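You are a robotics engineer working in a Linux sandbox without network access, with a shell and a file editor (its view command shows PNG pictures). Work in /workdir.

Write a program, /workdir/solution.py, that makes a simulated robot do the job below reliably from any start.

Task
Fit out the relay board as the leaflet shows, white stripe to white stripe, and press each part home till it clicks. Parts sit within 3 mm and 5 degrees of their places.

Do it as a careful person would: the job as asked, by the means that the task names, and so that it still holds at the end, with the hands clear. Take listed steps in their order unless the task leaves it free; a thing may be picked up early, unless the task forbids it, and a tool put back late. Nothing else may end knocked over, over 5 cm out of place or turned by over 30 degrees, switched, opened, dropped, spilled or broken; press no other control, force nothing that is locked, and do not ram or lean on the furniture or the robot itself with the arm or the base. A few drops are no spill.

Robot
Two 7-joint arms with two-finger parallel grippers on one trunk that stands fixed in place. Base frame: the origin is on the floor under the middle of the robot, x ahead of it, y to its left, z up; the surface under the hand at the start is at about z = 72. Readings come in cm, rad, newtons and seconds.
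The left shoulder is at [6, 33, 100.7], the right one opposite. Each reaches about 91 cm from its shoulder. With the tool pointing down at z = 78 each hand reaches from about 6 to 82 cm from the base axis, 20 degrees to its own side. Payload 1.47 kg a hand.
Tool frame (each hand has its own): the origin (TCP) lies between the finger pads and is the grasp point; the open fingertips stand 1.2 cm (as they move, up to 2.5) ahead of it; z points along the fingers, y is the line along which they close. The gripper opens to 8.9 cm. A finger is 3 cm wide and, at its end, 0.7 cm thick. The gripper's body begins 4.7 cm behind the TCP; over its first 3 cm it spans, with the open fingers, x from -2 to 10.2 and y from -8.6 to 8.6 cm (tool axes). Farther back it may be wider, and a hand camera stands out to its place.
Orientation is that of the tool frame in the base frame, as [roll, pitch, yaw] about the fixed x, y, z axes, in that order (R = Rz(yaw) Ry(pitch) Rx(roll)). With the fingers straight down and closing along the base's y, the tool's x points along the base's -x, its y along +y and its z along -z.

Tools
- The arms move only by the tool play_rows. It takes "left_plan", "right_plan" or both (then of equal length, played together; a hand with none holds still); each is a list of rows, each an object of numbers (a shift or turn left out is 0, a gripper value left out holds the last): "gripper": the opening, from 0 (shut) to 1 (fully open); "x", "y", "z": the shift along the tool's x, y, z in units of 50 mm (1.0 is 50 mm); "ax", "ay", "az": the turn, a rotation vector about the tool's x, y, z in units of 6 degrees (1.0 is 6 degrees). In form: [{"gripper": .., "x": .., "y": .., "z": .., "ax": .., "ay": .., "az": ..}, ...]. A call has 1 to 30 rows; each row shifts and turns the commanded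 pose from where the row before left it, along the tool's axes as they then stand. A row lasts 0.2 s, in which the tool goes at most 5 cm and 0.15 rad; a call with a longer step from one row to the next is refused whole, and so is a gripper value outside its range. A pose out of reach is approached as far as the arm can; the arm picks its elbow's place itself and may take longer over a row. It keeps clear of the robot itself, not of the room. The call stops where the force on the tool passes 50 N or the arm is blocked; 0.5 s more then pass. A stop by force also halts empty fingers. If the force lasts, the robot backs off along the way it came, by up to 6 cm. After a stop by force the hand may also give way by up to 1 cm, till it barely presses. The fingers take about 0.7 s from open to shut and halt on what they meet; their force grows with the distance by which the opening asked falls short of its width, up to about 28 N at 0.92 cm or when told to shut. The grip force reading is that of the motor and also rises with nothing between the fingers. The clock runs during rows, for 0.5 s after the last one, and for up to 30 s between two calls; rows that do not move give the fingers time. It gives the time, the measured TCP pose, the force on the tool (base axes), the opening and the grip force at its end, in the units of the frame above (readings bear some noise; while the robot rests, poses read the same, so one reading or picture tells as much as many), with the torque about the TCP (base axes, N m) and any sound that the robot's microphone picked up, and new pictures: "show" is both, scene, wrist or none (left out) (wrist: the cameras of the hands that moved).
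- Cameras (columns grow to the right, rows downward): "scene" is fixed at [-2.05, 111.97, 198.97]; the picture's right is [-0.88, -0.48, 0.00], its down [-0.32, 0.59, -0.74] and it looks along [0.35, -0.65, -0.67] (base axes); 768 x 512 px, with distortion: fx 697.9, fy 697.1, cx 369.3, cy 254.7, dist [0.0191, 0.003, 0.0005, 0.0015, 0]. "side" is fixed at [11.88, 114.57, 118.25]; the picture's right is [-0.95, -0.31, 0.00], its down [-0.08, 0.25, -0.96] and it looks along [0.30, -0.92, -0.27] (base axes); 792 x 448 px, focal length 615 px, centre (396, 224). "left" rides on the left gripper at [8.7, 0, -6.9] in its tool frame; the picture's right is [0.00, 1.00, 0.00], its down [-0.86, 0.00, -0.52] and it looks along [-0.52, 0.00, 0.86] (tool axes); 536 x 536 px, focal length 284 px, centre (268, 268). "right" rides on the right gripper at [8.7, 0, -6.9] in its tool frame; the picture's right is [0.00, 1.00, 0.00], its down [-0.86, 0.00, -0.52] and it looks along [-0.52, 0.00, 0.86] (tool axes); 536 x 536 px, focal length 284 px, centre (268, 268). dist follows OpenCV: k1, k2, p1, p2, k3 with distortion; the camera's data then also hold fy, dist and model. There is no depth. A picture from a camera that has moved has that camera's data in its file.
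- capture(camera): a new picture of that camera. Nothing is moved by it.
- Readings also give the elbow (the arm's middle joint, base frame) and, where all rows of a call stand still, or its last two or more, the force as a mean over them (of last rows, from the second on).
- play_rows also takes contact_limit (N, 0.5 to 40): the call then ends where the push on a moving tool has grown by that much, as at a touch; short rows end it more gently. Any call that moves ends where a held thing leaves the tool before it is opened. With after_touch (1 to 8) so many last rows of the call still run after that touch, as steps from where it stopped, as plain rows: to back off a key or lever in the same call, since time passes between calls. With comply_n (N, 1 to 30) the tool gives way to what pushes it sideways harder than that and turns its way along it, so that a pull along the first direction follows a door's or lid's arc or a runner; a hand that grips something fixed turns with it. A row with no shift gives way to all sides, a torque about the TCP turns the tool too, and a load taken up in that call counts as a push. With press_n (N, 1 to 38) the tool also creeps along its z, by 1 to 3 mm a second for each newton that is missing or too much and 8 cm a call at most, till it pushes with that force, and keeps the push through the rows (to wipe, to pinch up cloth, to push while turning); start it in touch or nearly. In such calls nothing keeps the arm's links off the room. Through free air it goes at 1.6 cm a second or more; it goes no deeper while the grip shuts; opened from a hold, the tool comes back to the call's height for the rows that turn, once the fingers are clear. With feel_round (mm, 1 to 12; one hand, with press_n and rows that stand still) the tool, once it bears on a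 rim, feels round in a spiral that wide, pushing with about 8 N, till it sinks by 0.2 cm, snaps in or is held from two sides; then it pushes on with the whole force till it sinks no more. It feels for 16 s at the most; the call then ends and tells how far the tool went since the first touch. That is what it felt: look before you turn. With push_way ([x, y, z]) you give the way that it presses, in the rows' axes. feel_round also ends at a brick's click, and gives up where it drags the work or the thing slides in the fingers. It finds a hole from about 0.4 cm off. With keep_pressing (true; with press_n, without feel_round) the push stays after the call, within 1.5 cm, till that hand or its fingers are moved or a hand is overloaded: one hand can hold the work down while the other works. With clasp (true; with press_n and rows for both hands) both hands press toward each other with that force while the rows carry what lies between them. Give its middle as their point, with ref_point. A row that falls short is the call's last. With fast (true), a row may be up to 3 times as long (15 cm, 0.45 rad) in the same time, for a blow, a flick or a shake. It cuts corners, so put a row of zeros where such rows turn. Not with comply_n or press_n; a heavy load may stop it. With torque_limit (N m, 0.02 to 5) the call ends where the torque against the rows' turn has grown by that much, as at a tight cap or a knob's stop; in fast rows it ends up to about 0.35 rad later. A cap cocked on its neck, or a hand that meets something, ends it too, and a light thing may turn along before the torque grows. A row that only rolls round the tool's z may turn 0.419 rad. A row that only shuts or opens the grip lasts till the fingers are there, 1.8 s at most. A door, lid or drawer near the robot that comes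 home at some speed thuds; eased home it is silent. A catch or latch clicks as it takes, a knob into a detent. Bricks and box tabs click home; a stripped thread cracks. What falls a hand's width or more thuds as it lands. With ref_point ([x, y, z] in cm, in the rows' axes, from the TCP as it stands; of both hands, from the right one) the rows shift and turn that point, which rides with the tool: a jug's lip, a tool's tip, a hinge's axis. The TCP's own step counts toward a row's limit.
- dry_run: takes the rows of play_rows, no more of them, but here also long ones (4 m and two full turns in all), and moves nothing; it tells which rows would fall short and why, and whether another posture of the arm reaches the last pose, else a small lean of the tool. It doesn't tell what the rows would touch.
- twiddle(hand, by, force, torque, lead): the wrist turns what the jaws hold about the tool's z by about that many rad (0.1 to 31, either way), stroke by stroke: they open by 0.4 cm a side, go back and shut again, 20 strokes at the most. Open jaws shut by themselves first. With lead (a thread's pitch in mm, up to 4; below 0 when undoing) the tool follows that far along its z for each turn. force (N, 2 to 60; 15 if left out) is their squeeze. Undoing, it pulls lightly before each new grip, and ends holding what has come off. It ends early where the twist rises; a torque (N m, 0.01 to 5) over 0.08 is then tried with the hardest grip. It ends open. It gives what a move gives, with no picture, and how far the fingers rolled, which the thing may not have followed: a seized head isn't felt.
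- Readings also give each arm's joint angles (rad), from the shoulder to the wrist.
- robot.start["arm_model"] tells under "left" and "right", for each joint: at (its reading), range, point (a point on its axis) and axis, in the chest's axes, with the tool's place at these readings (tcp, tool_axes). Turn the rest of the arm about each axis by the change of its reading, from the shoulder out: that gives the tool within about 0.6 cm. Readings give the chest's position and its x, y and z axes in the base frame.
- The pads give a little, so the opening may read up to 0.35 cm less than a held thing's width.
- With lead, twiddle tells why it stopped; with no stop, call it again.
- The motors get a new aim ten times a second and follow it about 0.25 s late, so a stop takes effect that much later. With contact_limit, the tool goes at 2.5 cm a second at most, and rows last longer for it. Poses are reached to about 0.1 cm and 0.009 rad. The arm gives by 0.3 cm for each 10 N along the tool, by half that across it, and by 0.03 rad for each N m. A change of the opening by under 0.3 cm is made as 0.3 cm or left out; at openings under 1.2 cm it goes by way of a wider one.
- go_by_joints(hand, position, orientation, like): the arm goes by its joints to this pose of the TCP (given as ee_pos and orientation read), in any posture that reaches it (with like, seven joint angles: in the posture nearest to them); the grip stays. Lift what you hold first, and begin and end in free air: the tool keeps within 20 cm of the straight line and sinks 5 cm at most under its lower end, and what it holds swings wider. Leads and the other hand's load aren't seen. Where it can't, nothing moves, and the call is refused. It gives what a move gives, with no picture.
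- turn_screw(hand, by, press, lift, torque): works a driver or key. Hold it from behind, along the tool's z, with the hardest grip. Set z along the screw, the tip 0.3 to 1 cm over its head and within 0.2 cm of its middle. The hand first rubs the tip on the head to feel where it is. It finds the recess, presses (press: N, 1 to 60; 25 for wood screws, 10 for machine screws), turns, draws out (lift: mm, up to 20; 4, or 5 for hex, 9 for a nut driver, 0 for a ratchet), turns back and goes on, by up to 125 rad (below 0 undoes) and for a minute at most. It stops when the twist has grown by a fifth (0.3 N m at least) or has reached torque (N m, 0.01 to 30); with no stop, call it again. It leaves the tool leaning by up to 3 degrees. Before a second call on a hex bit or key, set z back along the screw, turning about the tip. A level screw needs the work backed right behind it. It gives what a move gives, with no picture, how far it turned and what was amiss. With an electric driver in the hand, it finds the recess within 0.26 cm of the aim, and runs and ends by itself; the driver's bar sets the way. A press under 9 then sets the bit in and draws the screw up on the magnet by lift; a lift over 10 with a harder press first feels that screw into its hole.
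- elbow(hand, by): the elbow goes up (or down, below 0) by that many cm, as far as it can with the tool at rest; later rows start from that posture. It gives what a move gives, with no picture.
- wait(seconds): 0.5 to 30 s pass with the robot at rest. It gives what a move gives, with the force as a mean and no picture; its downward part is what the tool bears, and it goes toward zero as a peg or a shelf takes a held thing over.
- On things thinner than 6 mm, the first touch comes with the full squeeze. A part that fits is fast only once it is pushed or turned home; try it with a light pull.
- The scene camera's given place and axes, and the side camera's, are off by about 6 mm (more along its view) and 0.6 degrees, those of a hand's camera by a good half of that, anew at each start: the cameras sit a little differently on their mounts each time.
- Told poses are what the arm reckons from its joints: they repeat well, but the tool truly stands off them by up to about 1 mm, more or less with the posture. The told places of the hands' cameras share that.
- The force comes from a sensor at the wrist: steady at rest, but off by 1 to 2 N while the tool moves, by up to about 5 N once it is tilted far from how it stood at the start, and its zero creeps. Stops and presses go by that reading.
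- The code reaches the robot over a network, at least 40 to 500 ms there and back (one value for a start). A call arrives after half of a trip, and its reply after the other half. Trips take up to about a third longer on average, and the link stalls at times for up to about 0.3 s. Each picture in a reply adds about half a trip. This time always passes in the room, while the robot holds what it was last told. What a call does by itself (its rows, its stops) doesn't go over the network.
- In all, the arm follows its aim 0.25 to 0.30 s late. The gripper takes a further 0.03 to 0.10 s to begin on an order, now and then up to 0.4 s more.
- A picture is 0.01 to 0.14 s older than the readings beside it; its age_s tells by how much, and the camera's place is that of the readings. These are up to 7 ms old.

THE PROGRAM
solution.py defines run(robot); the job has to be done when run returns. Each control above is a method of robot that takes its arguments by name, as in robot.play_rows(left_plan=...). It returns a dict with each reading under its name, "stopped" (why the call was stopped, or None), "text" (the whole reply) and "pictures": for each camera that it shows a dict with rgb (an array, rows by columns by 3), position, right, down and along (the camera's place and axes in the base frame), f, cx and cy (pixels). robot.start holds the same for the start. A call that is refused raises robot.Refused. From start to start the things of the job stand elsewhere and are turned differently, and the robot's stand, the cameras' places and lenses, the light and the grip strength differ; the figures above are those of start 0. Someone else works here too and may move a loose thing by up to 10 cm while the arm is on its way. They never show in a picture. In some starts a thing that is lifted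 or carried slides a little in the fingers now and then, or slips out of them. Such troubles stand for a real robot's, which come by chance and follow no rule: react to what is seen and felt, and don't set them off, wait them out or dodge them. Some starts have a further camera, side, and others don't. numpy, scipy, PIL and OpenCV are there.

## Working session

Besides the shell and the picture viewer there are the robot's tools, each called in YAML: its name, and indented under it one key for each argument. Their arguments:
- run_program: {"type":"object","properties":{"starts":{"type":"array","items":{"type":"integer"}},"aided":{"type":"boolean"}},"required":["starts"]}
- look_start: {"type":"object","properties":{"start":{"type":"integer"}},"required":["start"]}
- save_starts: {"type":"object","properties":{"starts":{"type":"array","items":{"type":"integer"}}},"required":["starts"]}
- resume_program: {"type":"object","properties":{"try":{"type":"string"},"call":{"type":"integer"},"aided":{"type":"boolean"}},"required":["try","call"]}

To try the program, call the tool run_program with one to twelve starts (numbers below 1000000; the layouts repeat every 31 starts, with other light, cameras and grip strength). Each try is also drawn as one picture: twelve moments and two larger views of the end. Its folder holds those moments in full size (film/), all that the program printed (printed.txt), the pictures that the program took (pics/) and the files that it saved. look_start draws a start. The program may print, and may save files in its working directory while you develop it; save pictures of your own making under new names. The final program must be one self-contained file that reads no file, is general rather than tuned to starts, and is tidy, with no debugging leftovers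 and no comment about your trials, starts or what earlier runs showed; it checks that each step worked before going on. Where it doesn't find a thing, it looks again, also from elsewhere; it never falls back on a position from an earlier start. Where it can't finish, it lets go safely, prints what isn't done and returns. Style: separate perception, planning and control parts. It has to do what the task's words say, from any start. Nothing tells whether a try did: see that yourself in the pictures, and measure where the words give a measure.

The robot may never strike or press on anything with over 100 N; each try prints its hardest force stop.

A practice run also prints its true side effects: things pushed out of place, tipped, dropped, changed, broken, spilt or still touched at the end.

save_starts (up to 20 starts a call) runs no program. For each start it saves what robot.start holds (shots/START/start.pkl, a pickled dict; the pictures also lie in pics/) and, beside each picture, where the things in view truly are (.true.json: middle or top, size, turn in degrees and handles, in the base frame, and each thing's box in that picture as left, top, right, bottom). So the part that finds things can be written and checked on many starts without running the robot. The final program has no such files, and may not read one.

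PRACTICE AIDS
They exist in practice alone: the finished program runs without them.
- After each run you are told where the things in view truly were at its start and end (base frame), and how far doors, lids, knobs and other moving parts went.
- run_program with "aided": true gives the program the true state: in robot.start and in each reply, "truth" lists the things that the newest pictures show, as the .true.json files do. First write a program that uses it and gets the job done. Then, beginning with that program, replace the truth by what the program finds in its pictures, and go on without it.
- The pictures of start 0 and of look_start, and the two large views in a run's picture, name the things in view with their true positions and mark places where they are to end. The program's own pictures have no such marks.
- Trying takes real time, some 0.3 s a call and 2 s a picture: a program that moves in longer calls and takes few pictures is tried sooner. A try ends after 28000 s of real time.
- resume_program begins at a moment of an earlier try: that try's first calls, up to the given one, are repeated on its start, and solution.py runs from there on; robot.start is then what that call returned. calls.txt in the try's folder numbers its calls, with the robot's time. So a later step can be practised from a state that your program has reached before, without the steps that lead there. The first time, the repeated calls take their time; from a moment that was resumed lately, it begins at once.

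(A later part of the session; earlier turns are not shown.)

```bash
cd /workdir/dev; cat src/g_arm.py src/h_plan.py
```

```text
# ======================================================================================
# Planning: the arms
# ======================================================================================

SHOULDER = np.array([6.0, 33.0, 0.0])
UPPER_ARM = np.array([5.25, 0, 29.3])
FOREARM = np.array([-7.75, 0, 34.25])
WRIST = np.array([-7.6, 0, 24.68])
LOWEST = np.array([-3.0, -1.9, -3.0, 0.55, -3.0, 0.12, -2.98])
HIGHEST = np.array([3.0, 1.9, 3.0, 2.85, 3.0, 2.7, 2.98])
SWIVELS = np.arange(-75, 76, 7.5)
# Balls that cover the left arm: the joint that each rides on, its middle there and its radius.
BALLS = np.array([(1, 0, -8, 0, 6), (1, 0, -5, 9, 5.4), (1, 0, 0, 18, 5), (2, 0, 0, -6, 5),
                  (3, 0, 0, 0, 5.5), (3, 0, 8, 0, 5.6), (3, -4, 6, 6, 5), (3, -7.75, 1, 14, 5),
                  (4, 0, 0, -15, 4.8), (4, 0, -4, -8, 4.8), (4, 0, -7.5, 0, 4.8), (5, 0, 0, 0, 4.6),
                  (6, 0, 0, -10, 4.6), (6, 0, 0, -4, 4.6), (6, 0, 0, 2, 4.6)])
FLANGE = np.array([-1, -1, 1])


def zyz_angles(rotation, sign):
    first = np.arctan2(sign * rotation[..., 1, 2], sign * rotation[..., 0, 2])
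    last = np.arctan2(sign * rotation[..., 2, 1], -sign * rotation[..., 2, 0])
    return np.stack([first, sign * np.arccos(np.clip(rotation[..., 2, 2], -1, 1)), last], -1)


def square_to(v, axis):
    return unit(v - (v * axis).sum(-1, keepdims=True) * axis)


class Arm:
    """The kinematics of one arm; the right one mirrors the left."""

    def __init__(self, side, chest):
        self.side = side
        self.shoulder = np.array(chest) + SHOULDER * [1, side, 1]
        self.signs = np.resize([-side, 1], 7)

    def links(self, joints):
        """Rotations and origins of the seven links."""
        angles, rotations, rotation = np.asarray(joints) * self.signs, [], np.eye(3)
        for j in range(7):
            a, b = (0, 1) if j % 2 == 0 else (2, 0)
            step = np.tile(np.eye(3), angles.shape[:-1] + (1, 1))
            step[..., a, a] = step[..., b, b] = np.cos(angles[..., j])
            step[..., b, a], step[..., a, b] = np.sin(angles[..., j]), -np.sin(angles[..., j])
            rotation = rotation @ step
            rotations.append(rotation)
        shoulder = self.shoulder + 0 * angles[..., :3]
        elbow = shoulder + rotations[2] @ UPPER_ARM
        wrist = elbow + rotations[3] @ FOREARM
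        return rotations, [shoulder, shoulder, shoulder + rotations[2] @ (UPPER_ARM * Z), elbow,
                           wrist, wrist, wrist + rotations[5] @ (WRIST - 15 * Z)]

    def tool(self, joints):
        rotations, origins = self.links(joints)
        return frame(rotations[6] * FLANGE, origins[5] + rotations[5] @ WRIST)

    def balls(self, joints):
        rotations, origins = self.links(joints)
        middles = BALLS[:, 1:4] * [1, self.side, 1]
        return np.stack([origins[j] + rotations[j] @ middle
                         for j, middle in zip(BALLS[:, 0].astype(int), middles)], -2)

    def solve(self, tools):
        """For each tool pose, a posture for every swivel and shoulder bend, and which are valid."""
        tip, pointing = tools[:, None, :3, 3], tools[:, None, :3, 2]
        swivel = np.radians(SWIVELS)[:, None]
        upper, fore = np.linalg.norm(UPPER_ARM), np.linalg.norm(FOREARM)
        to_wrist = tip - WRIST[2] * pointing - self.shoulder + 0 * swivel
        offset = -square_to(to_wrist, pointing)
        for _ in range(30):
            length = np.linalg.norm(to_wrist - WRIST[0] * offset, axis=-1, keepdims=True)
            line = (to_wrist - WRIST[0] * offset) / length
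            up = square_to(Z, line)
            out = np.cos(swivel) * up + np.sin(swivel) * self.side * np.cross(up, line)
            rise, fall = (np.arccos(np.clip((a * a + length ** 2 - b * b) / (2 * a * length), -1, 1))
                          for a, b in ((upper, fore), (fore, upper)))
            rise = rise + np.arctan2(UPPER_ARM[0], UPPER_ARM[2])
            fall = fall + np.arctan2(-FOREARM[0], FOREARM[2])
            fore_axis = np.cos(fall) * line - np.sin(fall) * out
            offset = unit(0.3 * offset - 0.7 * square_to(fore_axis, pointing))
        hinge = np.cross(out, line)
        upper_link, fore_link = (np.stack([np.cross(hinge, axis), hinge, axis], -1) for axis in
                                 (np.cos(rise) * line + np.sin(rise) * out, fore_axis))
        wrist = zyz_angles(np.swapaxes(fore_link, -1, -2) @ (tools[:, None, :3, :3] * FLANGE), 1)
        joints = np.concatenate([np.dstack([zyz_angles(upper_link, sign), rise + fall, wrist])
                                 for sign in (1, -1)], 1) * self.signs
        valid = np.abs(self.tool(joints) - tools[:, None]).max((2, 3)) < 0.01
        return joints, valid & ((joints > LOWEST) & (joints < HIGHEST)).all(-1)
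# ======================================================================================
# Planning: postures, routes, grasps and hand-overs
# ======================================================================================

DOWN = frame(np.diag([1.0, -1.0, -1.0]))
CAMERA_SEAT = np.array([8.7, 0, -6.9])
CAMERA_TILT = 31.1
JOINT_WEIGHTS = np.array([0.5, 1, 0.5, 1, 0.5, 0.5, 0.1])
APPROACH = 6.0
LIFT = 7.0
RELEASE = 0.55
TOUCHY = 0.12

# A goal is a tool pose with the posture to take there. A grasp is the tool's pose in a part's
# frame, with the part's width between the pads and the opening with which to come in.
Goal = namedtuple("Goal", "tool joints cost")
Grasp = namedtuple("Grasp", "pose width opening")
Insertion = namedtuple("Insertion", "cost hand roll lean")
Pick = namedtuple("Pick", "hand grasp goal purpose")
Pass = namedtuple("Pass", "giving taking insertion grasp")


def back_off(tool, distance):
    return tool @ frame(position=np.multiply.outer(distance, -Z))


def raised(tool, height):
    return frame(position=np.multiply.outer(height, Z)) @ tool


def slant(tools):
    """Degrees by which the fingers don't point straight down."""
    return np.degrees(np.arccos(np.clip(-tools[..., 2, 2], -1, 1)))


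def grip_width(kind, closing):
    """A part's width along a direction of its frame."""
    return 2 * (kind.half[0] if kind.round else kind.corners[:, np.abs(closing[:2]).argmax()].max())


def top_grasp(kind, roll, lean, cover):
    """The grasp from above, with the camera turned by roll from the stripe."""
    pose = shift(0, 0, kind.top - cover) @ turn(Z, roll) @ DOWN @ turn(Y, lean)
    width = grip_width(kind, pose[:3, 1])
    spare = PAD_HALF * abs(np.sin(np.radians(lean)))
    return Grasp(back_off(pose, fingertip(width) + 0.6 * spare), width, width + 1.3)


def taking_grasp(kind, giving, insertion):
    """The deepest grasp for an insertion that keeps clear of the giving hand, and its cost."""
    giver = placed(giving.pose, hand_boxes(giving.width))
    for tool in back_off(giving.pose, np.array([0, 2, 5])):
        giver += placed(tool, hand_boxes(giving.width + 2 * RELEASE))
    for less in (0, 0.1, 0.2, 0.3, 0.4):
        taking = top_grasp(kind, insertion.roll, insertion.lean, kind.covers[1] - less)
        tools = back_off(taking.pose, np.array([0, 2, APPROACH]))
        if all(clearance(tools, hand_boxes(width), giver, 0.3).min() > 0.2
               for width in (taking.width, taking.opening)):
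            return taking, 3 * less
    return None, None


def passing_grasps(part):
    """Tool poses in a part's frame that pinch its pin end and leave its top free.

    Returns the poses, the widths and the costs.
    """
    kind, rows = part.kind, []
    rolls = np.arange(0, 360, 10) if kind.round else np.add.outer((0, 90, 180, 270), (0, -5, 5, -10, 10))
    from_side = frame(np.c_[-Z, -Y, -X])
    lying = abs(part.pose[2, 2]) < 0.7
    for roll, lean in itertools.product(rolls.ravel(), [-5, 5, *range(-40, 41, 10)]):
        facing = turn(Z, roll) @ from_side @ turn(Y, lean)
        tilt = slant(part.pose @ facing)
        if tilt > (42 if lying else 72):
            continue
        width = grip_width(kind, facing[:3, 1])
        square = roll if kind.round else 90 * np.round(roll / 90)
        deep = 0.35 if kind.round else grip_width(kind, turn(Z, square)[:3, 0]) / 2
        faces = [ground_grid((0.05 - deep, deep), (0.05 - kind.top, kind.top), side * width / 2, 0.1)
                 for side in (1, -1)]
        faces = carry(turn(Z, square), np.reshape(faces, (2, -1, 3))[..., [0, 2, 1]])
        edge = kind.covers[0] - kind.top - 0.6 * deep * np.tan(np.radians(abs(lean)))
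        pivot = shift(0, 0, edge) @ facing @ shift(PAD_HALF, 0, 0)
        local = carry(inverse(pivot), faces)
        depths = np.arange(-1.0, (1.0 if kind.round else deep) + 0.1, 0.1)
        under = (np.abs(local[..., 0]) < PAD_HALF) & (local[..., 2] < depths[:, None, None])
        full = 2 * deep * kind.covers[0]
        for depth, area in zip(depths, 0.01 * under.sum(2).min(1)):
            if area > min(0.6 * full, 0.9) * (1.5 if kind.round else 1):
                cost = 2 * max(0, 1 - area / full) + (tilt / 35) ** 2 + (lean / 25) ** 2 * lying
                cost += abs(roll - square) / 6 + kind.round * max(0, 0.9 - depth)
                rows.append((back_off(pivot, fingertip(width) - depth), width, cost))
    return rows


def any_grasps(part):
    """Tool poses in a part's frame whose pads meet it at two places opposite each other.

    Such a grasp is good enough to carry the part elsewhere. Returns what passing_grasps does.
    """
    rows, skin = [], part.kind.surface
    asides, depths = np.array(list(itertools.product(np.arange(-1.6, 1.7, 0.4),
                                                     np.arange(-1.2, 1.3, 0.2)))).T
    leans = [np.eye(4)] + [turn(Z, way) @ turn(X, tilt) @ turn(Z, -way)
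                           for tilt in (15, 30) for way in range(0, 360, 60)]
    heading = np.degrees(np.arctan2(part.pose[1, 2], part.pose[0, 2]))
    for lean, yaw in itertools.product(leans, range(0, 180, 10)):
        facing = frame(part.pose[:3, :3].T) @ turn(Z, heading) @ lean @ turn(Z, yaw) @ DOWN
        local = carry(inverse(facing), skin)
        x, y, z = local.T
        inward = np.minimum(PAD_HALF - np.abs(x - asides[:, None]), depths[:, None] - z)
        ends, rims, patches = [], 0, []
        for side in (1, -1):
            reach = np.where(inward > 0.22, side * y, -9)
            ends.append(reach.max(1))
            rims = np.maximum(rims, np.where(inward > -0.08, side * y, -9).max(1) - ends[-1])
            touching = (reach > ends[-1][:, None] - 0.05)[..., None]
            patches.append([pick(np.where(touching, local[:, ::2], far), 1)
                            for pick, far in ((np.min, 9), (np.max, -9))])
        (low_a, high_a), (low_b, high_b) = patches
        overlap = np.minimum(high_a, high_b) - np.maximum(low_a, low_b)
        width = np.ceil((ends[0] + ends[1]) * 10) / 10
        skew = np.linalg.norm(np.minimum(overlap, 0), axis=1) / np.maximum(width, 0.1)
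        cost = 6 * skew - np.clip(overlap, 0, 0.7).sum(1) + (slant(lean @ DOWN) / 35) ** 2
        cost += 0.5 * np.abs(asides) + np.maximum(0, 0.5 - depths)
        for i in np.nonzero((width > 0.7) & (rims < 0.07) & (skew < 0.3))[0]:
            pose = facing @ shift(asides[i], (ends[0][i] - ends[1][i]) / 2,
                                  depths[i] - fingertip(width[i]))
            rows += [(pose, width[i], cost[i]), (pose @ turn(Z, 180), width[i], cost[i])]
    return rows


class Planner:
    """Chooses poses and postures that the arms reach and that keep clear of everything."""

    def __init__(self, room, hands):
        self.room, self.hands = room, hands
        self.rests = {}
        for hand in hands.values():
            tool = shift(36, 33 * hand.arm.side, room.table + 26) @ turn(Z, 140 * hand.arm.side) @ DOWN
            self.rests[hand] = self.reach(hand, tool[None], alone=True)

    def other(self, hand):
        return self.hands[OTHER[hand.name]]

    def arm_gap(self, hand, joints, other_joints=None):
        """For each posture, the gap between the arm and the room or the other arm."""
        balls, other = hand.arm.balls(joints), self.other(hand)
        boxes = [box for box in self.room.obstacles() if box.pose[2, 3] + box.half[2] > self.room.table + 9]
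        boxes.append(self.room.slab(4))
        gaps = np.min([box_distance(box, balls) for box in boxes], 0)
        if other_joints is not None:
            between_arms = np.linalg.norm(balls[..., None, :] - other.arm.balls(other_joints), axis=-1)
            hand_gaps = [box_distance(b, balls) for b in placed(other.arm.tool(other_joints), other.boxes)]
            gaps = np.min([gaps, (between_arms - BALLS[:, 4]).min(-1) - 2, np.min(hand_gaps, 0) - 1], 0)
        return (gaps - BALLS[:, 4]).min(-1)

    def reach(self, hand, tools, other_joints=None, alone=False):
        """The best posture at the first tool pose from which the arm follows the rest, or None."""
        joints, valid = hand.arm.solve(tools)
        valid = valid.all(0) & (np.abs(joints - joints[0]).max((0, 2)) < 0.9)
        if not valid.any():
            return None
        joints, swivel = joints[:, valid], np.tile(SWIVELS, 2)[valid]
        if other_joints is None and not alone:
            other_joints = self.other(hand).joints
        gap = self.arm_gap(hand, joints, other_joints).min(0)
        strain = 4 * np.maximum(0, 0.95 - joints[..., 3]) + 4 * np.maximum(0, 0.5 - joints[..., 5])
        strain += 3 * np.maximum(0, np.abs(joints[..., [0, 2, 4, 6]]) - [2.6, 1.8, 2.6, 2.6]).sum(-1)
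        cost = strain.max(0) + 0.3 * np.maximum(0, 4 - gap) + (swivel / 45) ** 2
        total = np.where(gap > 0.8, cost + 0.4 * np.abs(joints[0] - hand.joints) @ JOINT_WEIGHTS, np.inf)
        best = total.argmin()
        return Goal(tools[0], joints[0, best], cost[best]) if gap[best] > 0.8 else None

    def surroundings(self, hand):
        """What a travelling hand has to keep clear of."""
        other = self.other(hand)
        return self.room.obstacles() + [self.room.slab(3.2)] + placed(other.tool, other.boxes)

    def route(self, hand, goal):
        """Postures through which the arm gets to a goal by its joints, or None."""
        obstacles, other = self.surroundings(hand), self.other(hand)
        other_balls = other.arm.balls(other.joints)

        def gaps(joints):
            tools = hand.arm.tool(joints)
            inside = carry(inverse(tools), other_balls)
            to_arm = np.min([box_distance(box, inside) - BALLS[:, 4] for box in hand.boxes], (0, 2))
            to_room = np.minimum(clearance(tools, hand.boxes, obstacles), to_arm - 1)
            return np.c_[to_room, self.arm_gap(hand, joints, other.joints)]

        at_start, at_goal = gaps(np.array([hand.joints, goal.joints]))
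        if at_goal.min() < 0.4:
            return None
        needed = np.minimum(1.8, np.minimum(at_start, at_goal) - 0.15)

        @functools.cache
        def clear(i, j):
            steps = int(np.abs(stops[i] - stops[j]) @ [25, 40, 25, 30, 15, 20, 8]) + 3
            joints = np.linspace(stops[i], stops[j], min(steps, 90))
            path = hand.arm.tool(joints)[:, :3, 3]
            stray = np.linalg.norm(path - np.linspace(path[0], path[-1], len(path)), axis=1).max()
            if stray > 17 or path[:, 2].min() < path[[0, -1], 2].min() - 4:
                return False
            return not hand.refused(stops[i], stops[j]) and (gaps(joints) > needed).all()

        stops = [hand.joints, goal.joints]
        if clear(0, 1):
            return stops[1:]
        for share in (0, 0.5, 1):
            joints = hand.joints + share * (goal.joints - hand.joints)
            tool = hand.arm.tool(joints)
            inward = unit((hand.arm.shoulder + 30 * X - tool[:3, 3]) * [1, 0.5, 0])
            moves = [back * inward + up * Z for back, up in ((0, 5), (6, 5), (4, 12), (14, 10), (24, 14))]
            for postures, valid in zip(*hand.arm.solve(frame(position=np.array(moves)) @ tool)):
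                if valid.any():
                    postures = postures[valid]
                    cost = np.abs(postures - joints).sum(1)
                    cost += np.maximum(0, 3 - self.arm_gap(hand, postures, other.joints))
                    stops.append(postures[cost.argmin()])
        vias = range(2, len(stops))
        paths = [(0, i, 1) for i in vias] + [(0, *pair, 1) for pair in itertools.permutations(vias, 2)]
        paths.sort(key=lambda path: len(path) + np.abs(np.diff([stops[i] for i in path], axis=0)).sum())
        for path in paths:
            if all(clear(i, j) for i, j in zip(path, path[1:])):
                return [stops[i] for i in path[1:]]
        return None

    def looks(self, hand, target, distance, yaw, earlier=()):
        """Goals from which the camera sees a place, the best first; yaw is the camera's side."""
        off_axis = np.radians(CAMERA_TILT - (12 if distance > 21 else 3))
        outward = unit((target - hand.arm.shoulder) * [1, 1, 0])
        options = list(itertools.product(range(-165, 181, 15), (0, 12, 24, 36, -12), (1, 1.25)))
        turned, lean, farther = np.array(options).T
        tools = turn(np.cross(outward, Z), lean) @ turn(Z, yaw + turned) @ DOWN
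        rays = tools[:, :3, :3] @ [np.sin(off_axis), 0, -np.cos(off_axis)]
        eyes = target + distance * farther[:, None] * rays
        tools[:, :3, 3] = eyes - tools[:, :3, :3] @ CAMERA_SEAT
        cost = np.abs(turned) / 40 + np.abs(lean) / 18 + 4 * (farther - 1)
        for view in earlier:
            cost += 10 * np.maximum(0, 0.65 - np.linalg.norm(rays - unit(view.eye - target), axis=1))
        cost += 5 * hidden(eyes, target + Z, [b for b in self.room.fixtures] + [self.room.slab(-1)])
        free = clearance(tools, hand.boxes, self.surroundings(hand)) > 1.8
        for i in sorted(np.nonzero(free)[0], key=cost.__getitem__):
            goal = self.reach(hand, tools[[i]])
            if goal and goal.cost < 3:
                yield goal

    def insertions(self, part, socket):
        """The ways in which a hand can hold a part to press it into its socket, the best first."""
        kind, obstacles = part.kind, self.room.obstacles(part)
        seat, found = self.room.seat(kind, socket), []
        rolls = range(-105, 106, 15) if kind.round else (0, 90, 180, 270)
        for roll, lean in itertools.product(rolls, (0, 8, -8, 16, -16)):
            grasp = top_grasp(kind, roll, lean, kind.covers[1])
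            tools = raised(seat @ grasp.pose, np.array([APPROACH, 2, -0.3]))
            boxes = hand_boxes(grasp.width + 2 * RELEASE)
            gap = clearance(tools, boxes, obstacles).min()
            cost = abs(lean) / 12 + max(0, 1 - gap)
            cost += abs(roll) / 60 if kind.round else (grasp.width > grip_width(kind, X)) * 0.5
            for hand in self.hands.values():
                goal = gap > 0.25 and self.reach(hand, tools, alone=True)
                if goal:
                    found.append(Insertion(cost + goal.cost, hand, roll, lean))
        return sorted(found, key=lambda insertion: insertion.cost)

    def passes(self, giver, kind, grasp, insertions):
        """Ways to pass on a part that the giver has in this grasp, the best first."""
        taker, choices = self.other(giver), []
        for insertion in [insertion for insertion in insertions if insertion.hand is taker][:25]:
            taking, cost = taking_grasp(kind, grasp, insertion)
            if taking:
                choices.append((insertion.cost + cost, insertion, taking))
        side, options = giver.arm.side, []
        for (cost, insertion, taking), tip, swing, spin, (x, y, z) in itertools.product(
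                sorted(choices, key=lambda choice: choice[0])[:5], (25, 35, 45, 55, 65), (0, 25, -25), (0, 25, -25),
                ((45, 0, 10), (45, 0, 13), (51, 0, 13), (39, 0, 11), (45, 8, 12), (45, -8, 12))):
            part = turn(Z, swing) @ turn(X, -side * tip) @ turn(Z, 90 * side) @ DOWN @ inverse(grasp.pose)
            part = frame(part[:3, :3], (x, y, self.room.table + z)) @ turn(Z, spin)
            slants = slant(part @ np.array([grasp.pose, taking.pose]))
            extra = ((slants / 45) ** 2).sum() + abs(swing) / 50 + (abs(x - 45) + abs(y) + z) / 20
            options.append((cost + extra, part, insertion, taking))
        options.sort(key=lambda option: option[0])
        obstacles = self.room.obstacles() + [self.room.slab(2)]
        for _, part, insertion, taking in options[:150]:
            giving = back_off(part @ grasp.pose, np.array([0, APPROACH]))
            coming = back_off(part @ taking.pose, np.array([APPROACH, 0]))
            if clearance(np.r_[giving, coming], hand_boxes(4.5), obstacles).min() > 1.5:
                give = self.reach(giver, giving, alone=True)
                take = give and give.cost < 1.5 and self.reach(taker, coming, give.joints)
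                if take and take.cost < 1.5:
                    yield Pass(give, take, insertion, taking)

    def picks(self, part, insertions):
        """Ways to pick a part up, the best first: to insert it, to pass it on, or to shift it."""
        kind, obstacles = part.kind, self.room.obstacles(part)
        for _, hand, roll, lean in insertions if part.pose[2, 2] > 0.9 else ():
            grasp = top_grasp(kind, roll, lean, kind.covers[1])
            tools = back_off(part.pose @ grasp.pose, np.array([APPROACH, 2, 0]))
            goal = self.reach(hand, tools, alone=True)
            if goal and clearance(tools, hand_boxes(grasp.opening), obstacles).min() > TOUCHY:
                yield Pick(hand, grasp, goal, "insert")
        givers = {self.other(insertion.hand): insertion.cost for insertion in insertions[::-1]}
        for hand, grasp, goal in itertools.islice(self.grasps(part, passing_grasps(part), givers), 20):
            if next(self.passes(hand, kind, grasp, insertions), None):
                yield Pick(hand, grasp, goal, "pass")
        either = dict.fromkeys(self.hands.values(), 0)
        for hand, grasp, goal in itertools.islice(self.grasps(part, any_grasps(part), either), 20):
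            if next(self.set_downs(hand, part, grasp), None):
                yield Pick(hand, grasp, goal, "shift")

    def grasps(self, part, rows, hands):
        """Those of the grasps that one of the hands can make; hands maps each to an extra cost."""
        if not rows:
            return
        poses, widths, costs = map(np.array, zip(*rows))
        tools, obstacles, options = part.pose @ poses, self.room.obstacles(part), []
        for width in set(widths):
            rows = np.nonzero(widths == width)[0]
            rows = rows[clearance(tools[rows], hand_boxes(width), [self.room.slab(0)]) > 0.13]
            shut = clearance(tools[rows], hand_boxes(width), obstacles, 0.6)
            rows, shut = rows[shut > TOUCHY], shut[shut > TOUCHY]
            for spare in (0.6, 0.35, 0.22) if len(rows) else ():
                boxes = hand_boxes(width + 2 * spare)
                gap = np.min([shut] + [clearance(back_off(tools[rows], distance), boxes, obstacles, 0.6)
                                       for distance in (0, 2.5, APPROACH)], 0)
                cost = costs[rows] + 3 * (0.6 - spare) + 4 * (0.6 - gap)
                options += [(c + extra, i, hand, width + 2 * spare) for c, i, g in zip(cost, rows, gap)
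                            if g > TOUCHY for hand, extra in hands.items()]
        options.sort(key=lambda option: option[0])
        tried, queue = set(), []
        for cost, i, hand, opening in options + [(np.inf, None, None, None)]:
            while queue and queue[0][0] <= cost:
                yield heapq.heappop(queue)[2]
            key = hand and (hand.name, *np.round(poses[i, :3, :3], 2).ravel())
            if key and key not in tried:
                tried.add(key)
                way = np.array([back_off(tools[i], APPROACH), tools[i], raised(tools[i], LIFT)])
                goal = self.reach(hand, way, self.rests[self.other(hand)].joints)
                if goal and self.clear_of_rest(hand, tools[i]):
                    found = hand, Grasp(poses[i], widths[i], opening), goal
                    heapq.heappush(queue, (cost + goal.cost, len(tried), found))

    def clear_of_rest(self, hand, tool):
        """Whether a hand at this pose, or above it, keeps clear of the other at rest."""
        resting = placed(self.rests[self.other(hand)].tool, hand_boxes(FULL_OPEN))
        return clearance(raised(tool, np.array([0, 8.0])), hand_boxes(FULL_OPEN), resting, 4.0).min() > 3.5

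    def set_downs(self, hand, part, grasp):
        """Goals above bare table, with the tool pose that lays the part down there."""
        room, kind = self.room, part.kind
        facing = frame(hand.tool[:3, :3]) @ inverse(grasp.pose) if hand.load else part.pose
        up = facing[2, :3] * ([1, 1, abs(facing[2, 2]) > 0.8] if kind.round else 1)
        if not kind.round or up[2]:
            up = np.sign(up) * (np.abs(up) == np.abs(up).max())
        flat = frame(Rotation.align_vectors(Z, unit(up))[0].as_matrix())
        heading = np.degrees(np.arctan2(-flat[1, 2], -flat[0, 2]))
        lowest = kind.half[0] if kind.round and not up[2] else -carry(flat, kind.corners)[:, 2].min()
        spots = ground_grid((34, 56), (-22, 23), room.table, 2.0).reshape(-1, 3)
        bare = ndimage.uniform_filter(np.float32(room.bare > 0.4 * room.seen), 9)
        cells = ((spots - room.grid[0, 0])[:, :2] / 0.5).astype(int)
        gap = np.min([box_distance(box, spots + Z) for box in room.obstacles(part)], 0)
        cost = np.maximum(0, 7 - gap) + np.linalg.norm(spots[:, :2] - [44, 0], axis=1) / 8
        cost += 5 * (1 - bare[cells[:, 0], cells[:, 1]])
        boxes = hand_boxes(grasp.width + 2 * RELEASE)
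        for i, yaw in itertools.product(cost.argsort()[:8], (0, 45, -45, 90, -90, 135, -135, 180)):
            tool = shift(spots[i] + lowest * Z) @ turn(Z, yaw - heading) @ flat @ grasp.pose
            tool = raised(tool, max(0, 0.1 - clearance(tool[None], boxes, [room.slab(0)])[0]))
            tools = raised(tool, np.array([APPROACH, 0]))
            if clearance(tools, boxes, room.obstacles(part)).min() > 0.5 and self.clear_of_rest(hand, tool):
                goal = self.reach(hand, tools, self.rests[self.other(hand)].joints)
                if goal and goal.cost < 1.5:
                    yield goal
```

```bash
cd /workdir/dev; cat src/i_control.py; cat hook.py; cat t17.py; cat ld.py; cat sb.sh lg.sh
```

```text
# ======================================================================================
# Control: the robot's tools
# ======================================================================================

ROW_SHIFT, ROW_TURN, MOST_ROWS = 5.0, np.radians(6), 30
Load = namedtuple("Load", "part grasp")


class Setback(Exception):
    """A step didn't go as planned."""


class Blocked(Setback):
    """The hands can't get at a place; the arguments are a text, the part at hand and the place."""


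class Lost(Setback):
    """A search has found nothing."""


class Hand:
    """One arm with its gripper and camera, as last read."""

    def __init__(self, name, start):
        self.name, self.camera = name, Camera()
        self.arm = Arm(1 if name == "left" else -1, start["chest position"])
        self.load, self.way_out, self.refusals = None, None, []
        self.read(start)
        self.aim = self.tool

    def read(self, reply):
        turned = Rotation.from_euler("xyz", reply[self.name + "_orientation"]).as_matrix()
        self.tool = frame(turned, reply[self.name + "_ee_pos"])
        self.joints = np.array(reply[self.name + "_joint angles"])
        self.width = reply[self.name + "_width"]

    @property
    def boxes(self):
        """What rides on the tool, in its frame."""
        held = placed(inverse(self.load.grasp.pose), self.load.part.kind.boxes) if self.load else []
        return hand_boxes(self.width) + held

    @property
    def load_pose(self):
        return self.tool @ inverse(self.load.grasp.pose)

    def take(self, part, grasp, pose):
        """Notes that the fingers have shut on a part that is now at this pose."""
        grasp = grasp._replace(pose=inverse(pose) @ self.tool)
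        self.load, part.state, part.pressed = Load(part, grasp), "held", False

    @property
    def empty(self):
        return self.width < 0.6

    def grips(self, grasp):
        return -0.5 < self.width - grasp.width < 0.35

    def refused(self, start, end):
        return any(np.abs(np.r_[start, end] - way).max() < 0.15 for way in self.refusals)


class Rig:
    """Plays the robot's tools and keeps the hands' readings."""

    def __init__(self, robot):
        self.robot, self.clicked = robot, False
        self.hands = {name: Hand(name, robot.start) for name in HANDS}

    def note(self, reply):
        for hand in self.hands.values():
            hand.read(reply)
        self.clicked |= bool(re.search("heard.*(snap|click)", reply["text"]))
        return reply["stopped"]

    def picture(self, hand, reply=None):
        """A view of the hand's camera, from a reply or newly taken."""
        picture = (reply or self.robot.capture(camera=hand.name))["pictures"][hand.name]
        tools = {name: each.tool for name, each in self.hands.items()}
        widths = {name: each.width for name, each in self.hands.items()}
        return View(hand.name, hand.camera, picture, tools, widths)

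    def play(self, hand, rows, **options):
        try:
            return self.note(self.robot.play_rows(**{hand.name + "_plan": rows}, **options))
        except self.robot.Refused as refusal:
            raise Setback(f"the {hand.name} arm refused a move: {refusal}") from None

    def slide(self, hand, *tools, step=3.5, **options):
        """Moves the tool in straight lines through the poses; returns why it stopped short."""
        poses = [hand.aim]
        for tool in tools:
            start, (distance, angle) = poses[-1], apart(poses[-1], tool)
            count = min(int(max(distance / step, angle / 7)) + 1, MOST_ROWS // len(tools))
            poses += [between(start, tool, (i + 1) / count) for i in range(count)]
        poses = np.array(poses)
        moves = untwist(inverse(poses[:-1]) @ poses[1:]) / np.repeat([ROW_SHIFT, ROW_TURN], 3)
        rows = [dict(zip(("x", "y", "z", "ax", "ay", "az"), move.tolist())) for move in moves]
        stopped = self.play(hand, rows, **options)
        hand.aim = hand.tool if stopped or apart(hand.tool, tools[-1])[0] > 0.5 else tools[-1]
        return stopped

    def grip(self, hand, opening):
        self.play(hand, [{"gripper": float(np.clip(opening / FULL_OPEN, 0, 1))}])

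    def open(self, hand, opening):
        if abs(hand.width - opening) > 0.15:
            self.grip(hand, opening)

    def swing(self, hand, tool, posture):
        """Goes to a pose by the joints; False if the robot refuses."""
        try:
            stopped = self.note(self.robot.go_by_joints(
                hand=hand.name, position=tool[:3, 3].tolist(), like=posture.tolist(),
                orientation=Rotation.from_matrix(tool[:3, :3]).as_euler("xyz").tolist()))
        except self.robot.Refused:
            hand.refusals.append(np.r_[hand.joints, posture])
            return False
        arrived = apart(hand.tool, tool)[0] < 0.8
        hand.aim = tool if arrived and not stopped else hand.tool
        if hand.load and hand.empty:
            raise Setback(f"the {hand.load.part.kind.name} slipped out of the {hand.name} hand")
        if stopped or not arrived:
            raise Setback(f"the {hand.name} arm didn't get where it was sent: {stopped}")
        return True

    def press(self, hand, force, **options):
        """Pushes straight down with a force, from where the tool is in touch."""
        way = (hand.tool[:3, :3].T @ -Z).tolist()
        stopped = self.play(hand, [{"z": 0.0}] * 10, press_n=force, push_way=way, **options)
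        hand.aim = hand.tool
        if not stopped:
            # A push leaves the commanded pose beyond the tool; this brings it back.
            self.swing(hand, hand.tool, hand.joints)
# ---- development hook (not part of the final program)
import pickle as _pickle, time as _time, traceback as _tb
np.set_printoptions(precision=2, suppress=True, linewidth=200)
_TN = {'red relay': 'red relay', 'blue relay': 'blue relay', 'terminal block': 'terminal block',
       'fuse': 'yellow fuse', 'capacitor': 'large capacitor'}


class _Dev:
    log = None; calls = []; t = 0; n = 0; truth = []; depth = 0; ims = []; labels = []; dumps = []


def _log(*a):
    _Dev.log.write('%3d %6.1f %s%s\n' % (_Dev.n, _Dev.t, '  ' * _Dev.depth, ' '.join(map(str, a)))); _Dev.log.flush()


def _err(kind, pose):
    T = [t for t in _Dev.truth if t['name'] == _TN[kind.name]]
    if not T: return 'no truth'
    c = carry(pose, np.array([0, 0, -0.55]))
    t = min(T, key=lambda t: np.linalg.norm(t['centre'] - c)); z = pose[:3, 2]
    tilt = np.degrees(np.arccos(np.clip(z[2], -1, 1)))
    az = np.degrees(np.arctan2(z[1], z[0])) if tilt > 30 else np.degrees(np.arctan2(pose[1, 0], pose[0, 0]))
    return 'err %s dyaw %.0f tilt %.1f (true %s)' % (c - t['centre'], (t['yaw'] - az + 180) % 360 - 180, tilt, t['tilt'])


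def _overlay(kind, pose, v, label):
    c = v.project(pose[:3, 3]); r = max(8, int(3.6 * v.focal / np.linalg.norm(v.eye - pose[:3, 3]))); k = 200 / (2 * r)
    M = np.array([[k, 0, 100 - k * c[0]], [0, k, 100 - k * c[1]]]); im = cv2.warpAffine(v.raw, M, (200, 200), flags=cv2.INTER_CUBIC)
    im = (255 * (im / 255.) ** 0.7).astype(np.uint8)
    o = kind.outline(carry(inverse(pose), v.eye)); p = v.project(carry(pose, o[:, :3]))
    for u, sg in zip(p, o[:, 6]):
        u = ((u - c) * k + 100).round().astype(int)
        if (u >= 0).all() and (u < 199).all(): im[u[1]:u[1] + 2, u[0]:u[0] + 2] = (255, 0, 255) if sg else (0, 255, 255)
    cv2.putText(im, label, (2, 14), 0, 0.45, (255, 255, 0), 1)
    _Dev.ims.append(im)


class _Spy:
    def __init__(self, robot):
        self.robot, self.start, self.Refused = robot, robot.start, robot.Refused
        _Dev.calls.append(('start', {}, dict(robot.start, pictures={c: dict(p, rgb=cv2.imencode('.png', p['rgb'])[1]) for c, p in robot.start['pictures'].items() if c in HANDS})))

    def __getattr__(self, name):
        def call(**kw):
            try:
                r = getattr(self.robot, name)(**kw)
            except self.Refused as e:
                _Dev.calls.append((name, kw, str(e))); _log('REFUSED', name, str(e)[:300]); raise
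            _Dev.n += 1; _Dev.t = r.get('t', _Dev.t)
            keep = dict(r)
            if r.get('pictures'):
                keep['pictures'] = {c: dict(p, rgb=cv2.imencode('.png', p['rgb'])[1]) for c, p in r['pictures'].items()}
                _Dev.truth = r.get('truth', [])
            _Dev.calls.append((name, kw, keep))
            if name != 'capture':
                h = kw.get('hand') or ('left' if 'left_plan' in kw else 'right')
                opts = {k: v for k, v in kw.items() if k in ('contact_limit', 'press_n', 'feel_round')}
                extra = [l for l in r['text'].split('\n') if re.search('heard|felt|sank|short|slid|touch', l)]
                if name == 'go_by_joints':
                    opts = 'dq %.2f' % np.abs(np.array(r[h + '_joint angles']) - kw['like']).max()
                _log('.', name[:4], h[0], np.array(r[h + '_ee_pos']), 'F', np.round(r[h + '_contact_force'], 0), 'w', r[h + '_width'], opts or '', (r['stopped'] or '')[:90], ' | '.join(extra)[:200])
            return r
        return call


def _show(a):
    if isinstance(a, Hand): return a.name
    if isinstance(a, Part): return '%s@%s' % (a.kind.name, a.place)
    if isinstance(a, Kind): return a.name
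    if isinstance(a, str): return a
    if isinstance(a, Pick): return 'Pick(%s %s slant %.0f spare %.2f)' % (a.hand.name, a.purpose, slant(a.goal.tool), a.grasp.opening - a.grasp.width)
    if isinstance(a, Pass): return 'Pass(roll %d lean %d)' % (a.insertion.roll, a.insertion.lean)
    return ''


def _trace(cls, name):
    f = getattr(cls, name)

    def g(self, *a, **k):
        _log('>', name, *map(_show, a)); _Dev.depth += 1; t0 = _time.process_time()
        try:
            r = f(self, *a, **k)
        except Setback as e:
            _Dev.depth -= 1; _log('< SETBACK', name, e.args[0]); raise
        _Dev.depth -= 1; _log('<', name, _show(r), 'cpu %.1f' % (_time.process_time() - t0)); return r
    setattr(cls, name, g)


for _n in 'survey search inspect pick set_down present pass_on line_up insert confirm fit finish make_room check_board press_top'.split():
    if hasattr(Job, _n): _trace(Job, _n)


def _sight(name):
    f = getattr(Finder, name)

    def g(self, x, *a, **k):
        s = f(self, x, *a, **k)
        _log('  %s %s %dv' % (name, self.kind.name, len(self.views)), s.pose[:3, 3], 'sup %.2f merit %.2f' % (s.support, s.merit), s.convincing, _err(self.kind, s.pose))
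        for v in self.views[:2]: _overlay(self.kind, s.pose, v, '%d %s %.2f' % (_Dev.n, name, s.support))
        return s
    setattr(Finder, name, g)


_sight('near'); _sight('anyhow')
_sight_load = Job.sight_load


def _sl(self, hand, views, *a, **k):
    before = hand.load_pose; r = _sight_load(self, hand, views, *a, **k)
    d = untwist(inverse(before) @ hand.load_pose)
    _log('  load moved', d[:3], np.degrees(d[3:]), _err(hand.load.part.kind, hand.load_pose))
    _overlay(hand.load.part.kind, hand.load_pose, views[0], '%d load' % _Dev.n); return r


Job.sight_load = _sl
_line_up = Job.line_up


def _lu(self, hand, socket):
    r = _line_up(self, hand, socket); _log('  seat', r[:3, 3], 'moved', r[:3, 3] - self.room.seat(hand.load.part.kind, socket)[:3, 3], 'toolz %.2f' % (r @ hand.load.grasp.pose)[2, 3]); return r


Job.line_up = _lu
_looks_home = Room.looks_home
_FORCE = False


def _lh(self, part, socket, views):
    r = _looks_home(self, part, socket, views); _log('  looks_home', socket, r)
    return r and not (_FORCE and len(views) > 1)


Room.looks_home = _lh
_run = run


def run(robot, save=True):
    _Dev.log = open('log.txt', 'w')
    try:
        _run(_Spy(robot))
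    except Exception:
        _log(_tb.format_exc()); print('CRASH', _tb.format_exc()[-600:])
    finally:
        if save:
            _pickle.dump(_Dev.calls, open('calls.pkl', 'wb'))
        for i in range(0, len(_Dev.ims), 48):
            ims = _Dev.ims[i:i + 48]; ims += [ims[0] * 0] * (-len(ims) % 8)
            cv2.imwrite('fits%d.jpg' % (i // 48), np.vstack([np.hstack(ims[j:j + 8]) for j in range(0, len(ims), 8)])[..., ::-1])
from ld import *
def err(L,pose):
    t=L['truth'];c=m.carry(pose,np.array([0,0,-.55]))-t['centre'];tool=L['tool'][:3,:3]
    return np.r_[c@tool,np.degrees(np.arccos(min(1,pose[2,2])))-t['tilt']]
E={1:[],2:[]};rng=np.random.default_rng(0)
for L in loads('load'):
    if L['truth'] is None: continue
    k,e=L['kind'],L['expected']
    p=m.Finder(k,e[:3,3],L['views'],L['known'],L['table'],rng).pinched(e,L['tool'])
    if p is None: print(L['run'],L['n'],k.name,'NONE');continue
    r=err(L,p);o=L.get('result')
    if abs(r[:3]).max()>0.25 or abs(r[3])>3.5 or o is None or m.apart(o,p)[1]>5: print(L['run'],L['n'],k.name,len(L['views']),r,o is not None and err(L,o),o is not None and np.array(m.apart(o,p)))
    if abs(r[3])<30: E[len(L['views'])].append(r)
for n in E: print(n,len(E[n]),np.mean(E[n],0),np.std(E[n],0))
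import pickle,glob,numpy as np,cv2,importlib
import sol as m
np.set_printoptions(precision=2,suppress=True,linewidth=200)
def loads(what='load',pat='*'):
    for f in sorted(glob.glob('/workdir/dev/loads/%s.pkl'%pat)):
        for L in pickle.load(open(f,'rb')):
            if L['what']!=what: continue
            vs=[]
            for d in L['views']:
                v=m.View.__new__(m.View);v.camera=m.Camera();v.camera.mount,v.camera.tint=d['mount'],d['tint']
                for k in 'hand raw tool told focal centre size'.split(): setattr(v,k,d[k])
                v.hands=[m.Box(*b) for b in d['hands']];vs.append(v)
            L['views']=vs;L['kind']=m.KINDS[L['kind']];L['known']=[m.Box(*b) for b in L['known']]
            yield L
def over(kind,pose,v,label,S=420,R=3.0,draw=True,centre=None):
    c=v.project(pose[:3,3] if centre is None else centre);r=R*v.focal/np.linalg.norm(v.eye-pose[:3,3]);k=S/(2*r)
    M=np.array([[k,0,S/2-k*c[0]],[0,k,S/2-k*c[1]]]);im=cv2.warpAffine(v.raw,M,(S,S),flags=cv2.INTER_CUBIC)
    im=(255*(im/255.)**.65).astype(np.uint8)
    if draw:
        o=m.visible_outline(kind,pose,v,[]);p=v.project(m.carry(pose,o[:,:3]))
        for u,sg in zip(p,o[:,6]):
            u=((u-c)*k+S/2).round().astype(int)
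            if (u>=0).all() and (u<S-1).all(): im[u[1]:u[1]+2,u[0]:u[0]+2]=(255,0,255) if sg else (255,255,0)
    cv2.putText(im,label,(2,14),0,0.5,(255,255,0),1);return im
def save(ims,n,f='/workdir/dev/a.png'):
    ims=ims+[ims[0]*0]*(-len(ims)%n);cv2.imwrite(f,np.vstack([np.hstack(ims[j:j+n]) for j in range(0,len(ims),n)])[...,::-1])
#!/bin/bash
grep "SETBACK\|REFUSED\|50 N\|looks_home.*False" ../runs/$1_start*/log.txt | sed 's/..\/runs\///; s/log.txt://; s/  */ /g' | awk '{k=$1 $2} k!=p{print} {p=k}' | cut -c1-150; python summ.py $1
#!/bin/bash
# lg.sh RUN FROM TO : compact log
awk -v a=$2 -v b=$3 '$1>=a && $1<=b' /workdir/runs/$1/log.txt | sed 's/  */ /g; s/stopped in row [0-9]* ([a-z]* hand)//; s/cpu [0-9.]*//; s/; the command.*//' | cut -c1-175
```

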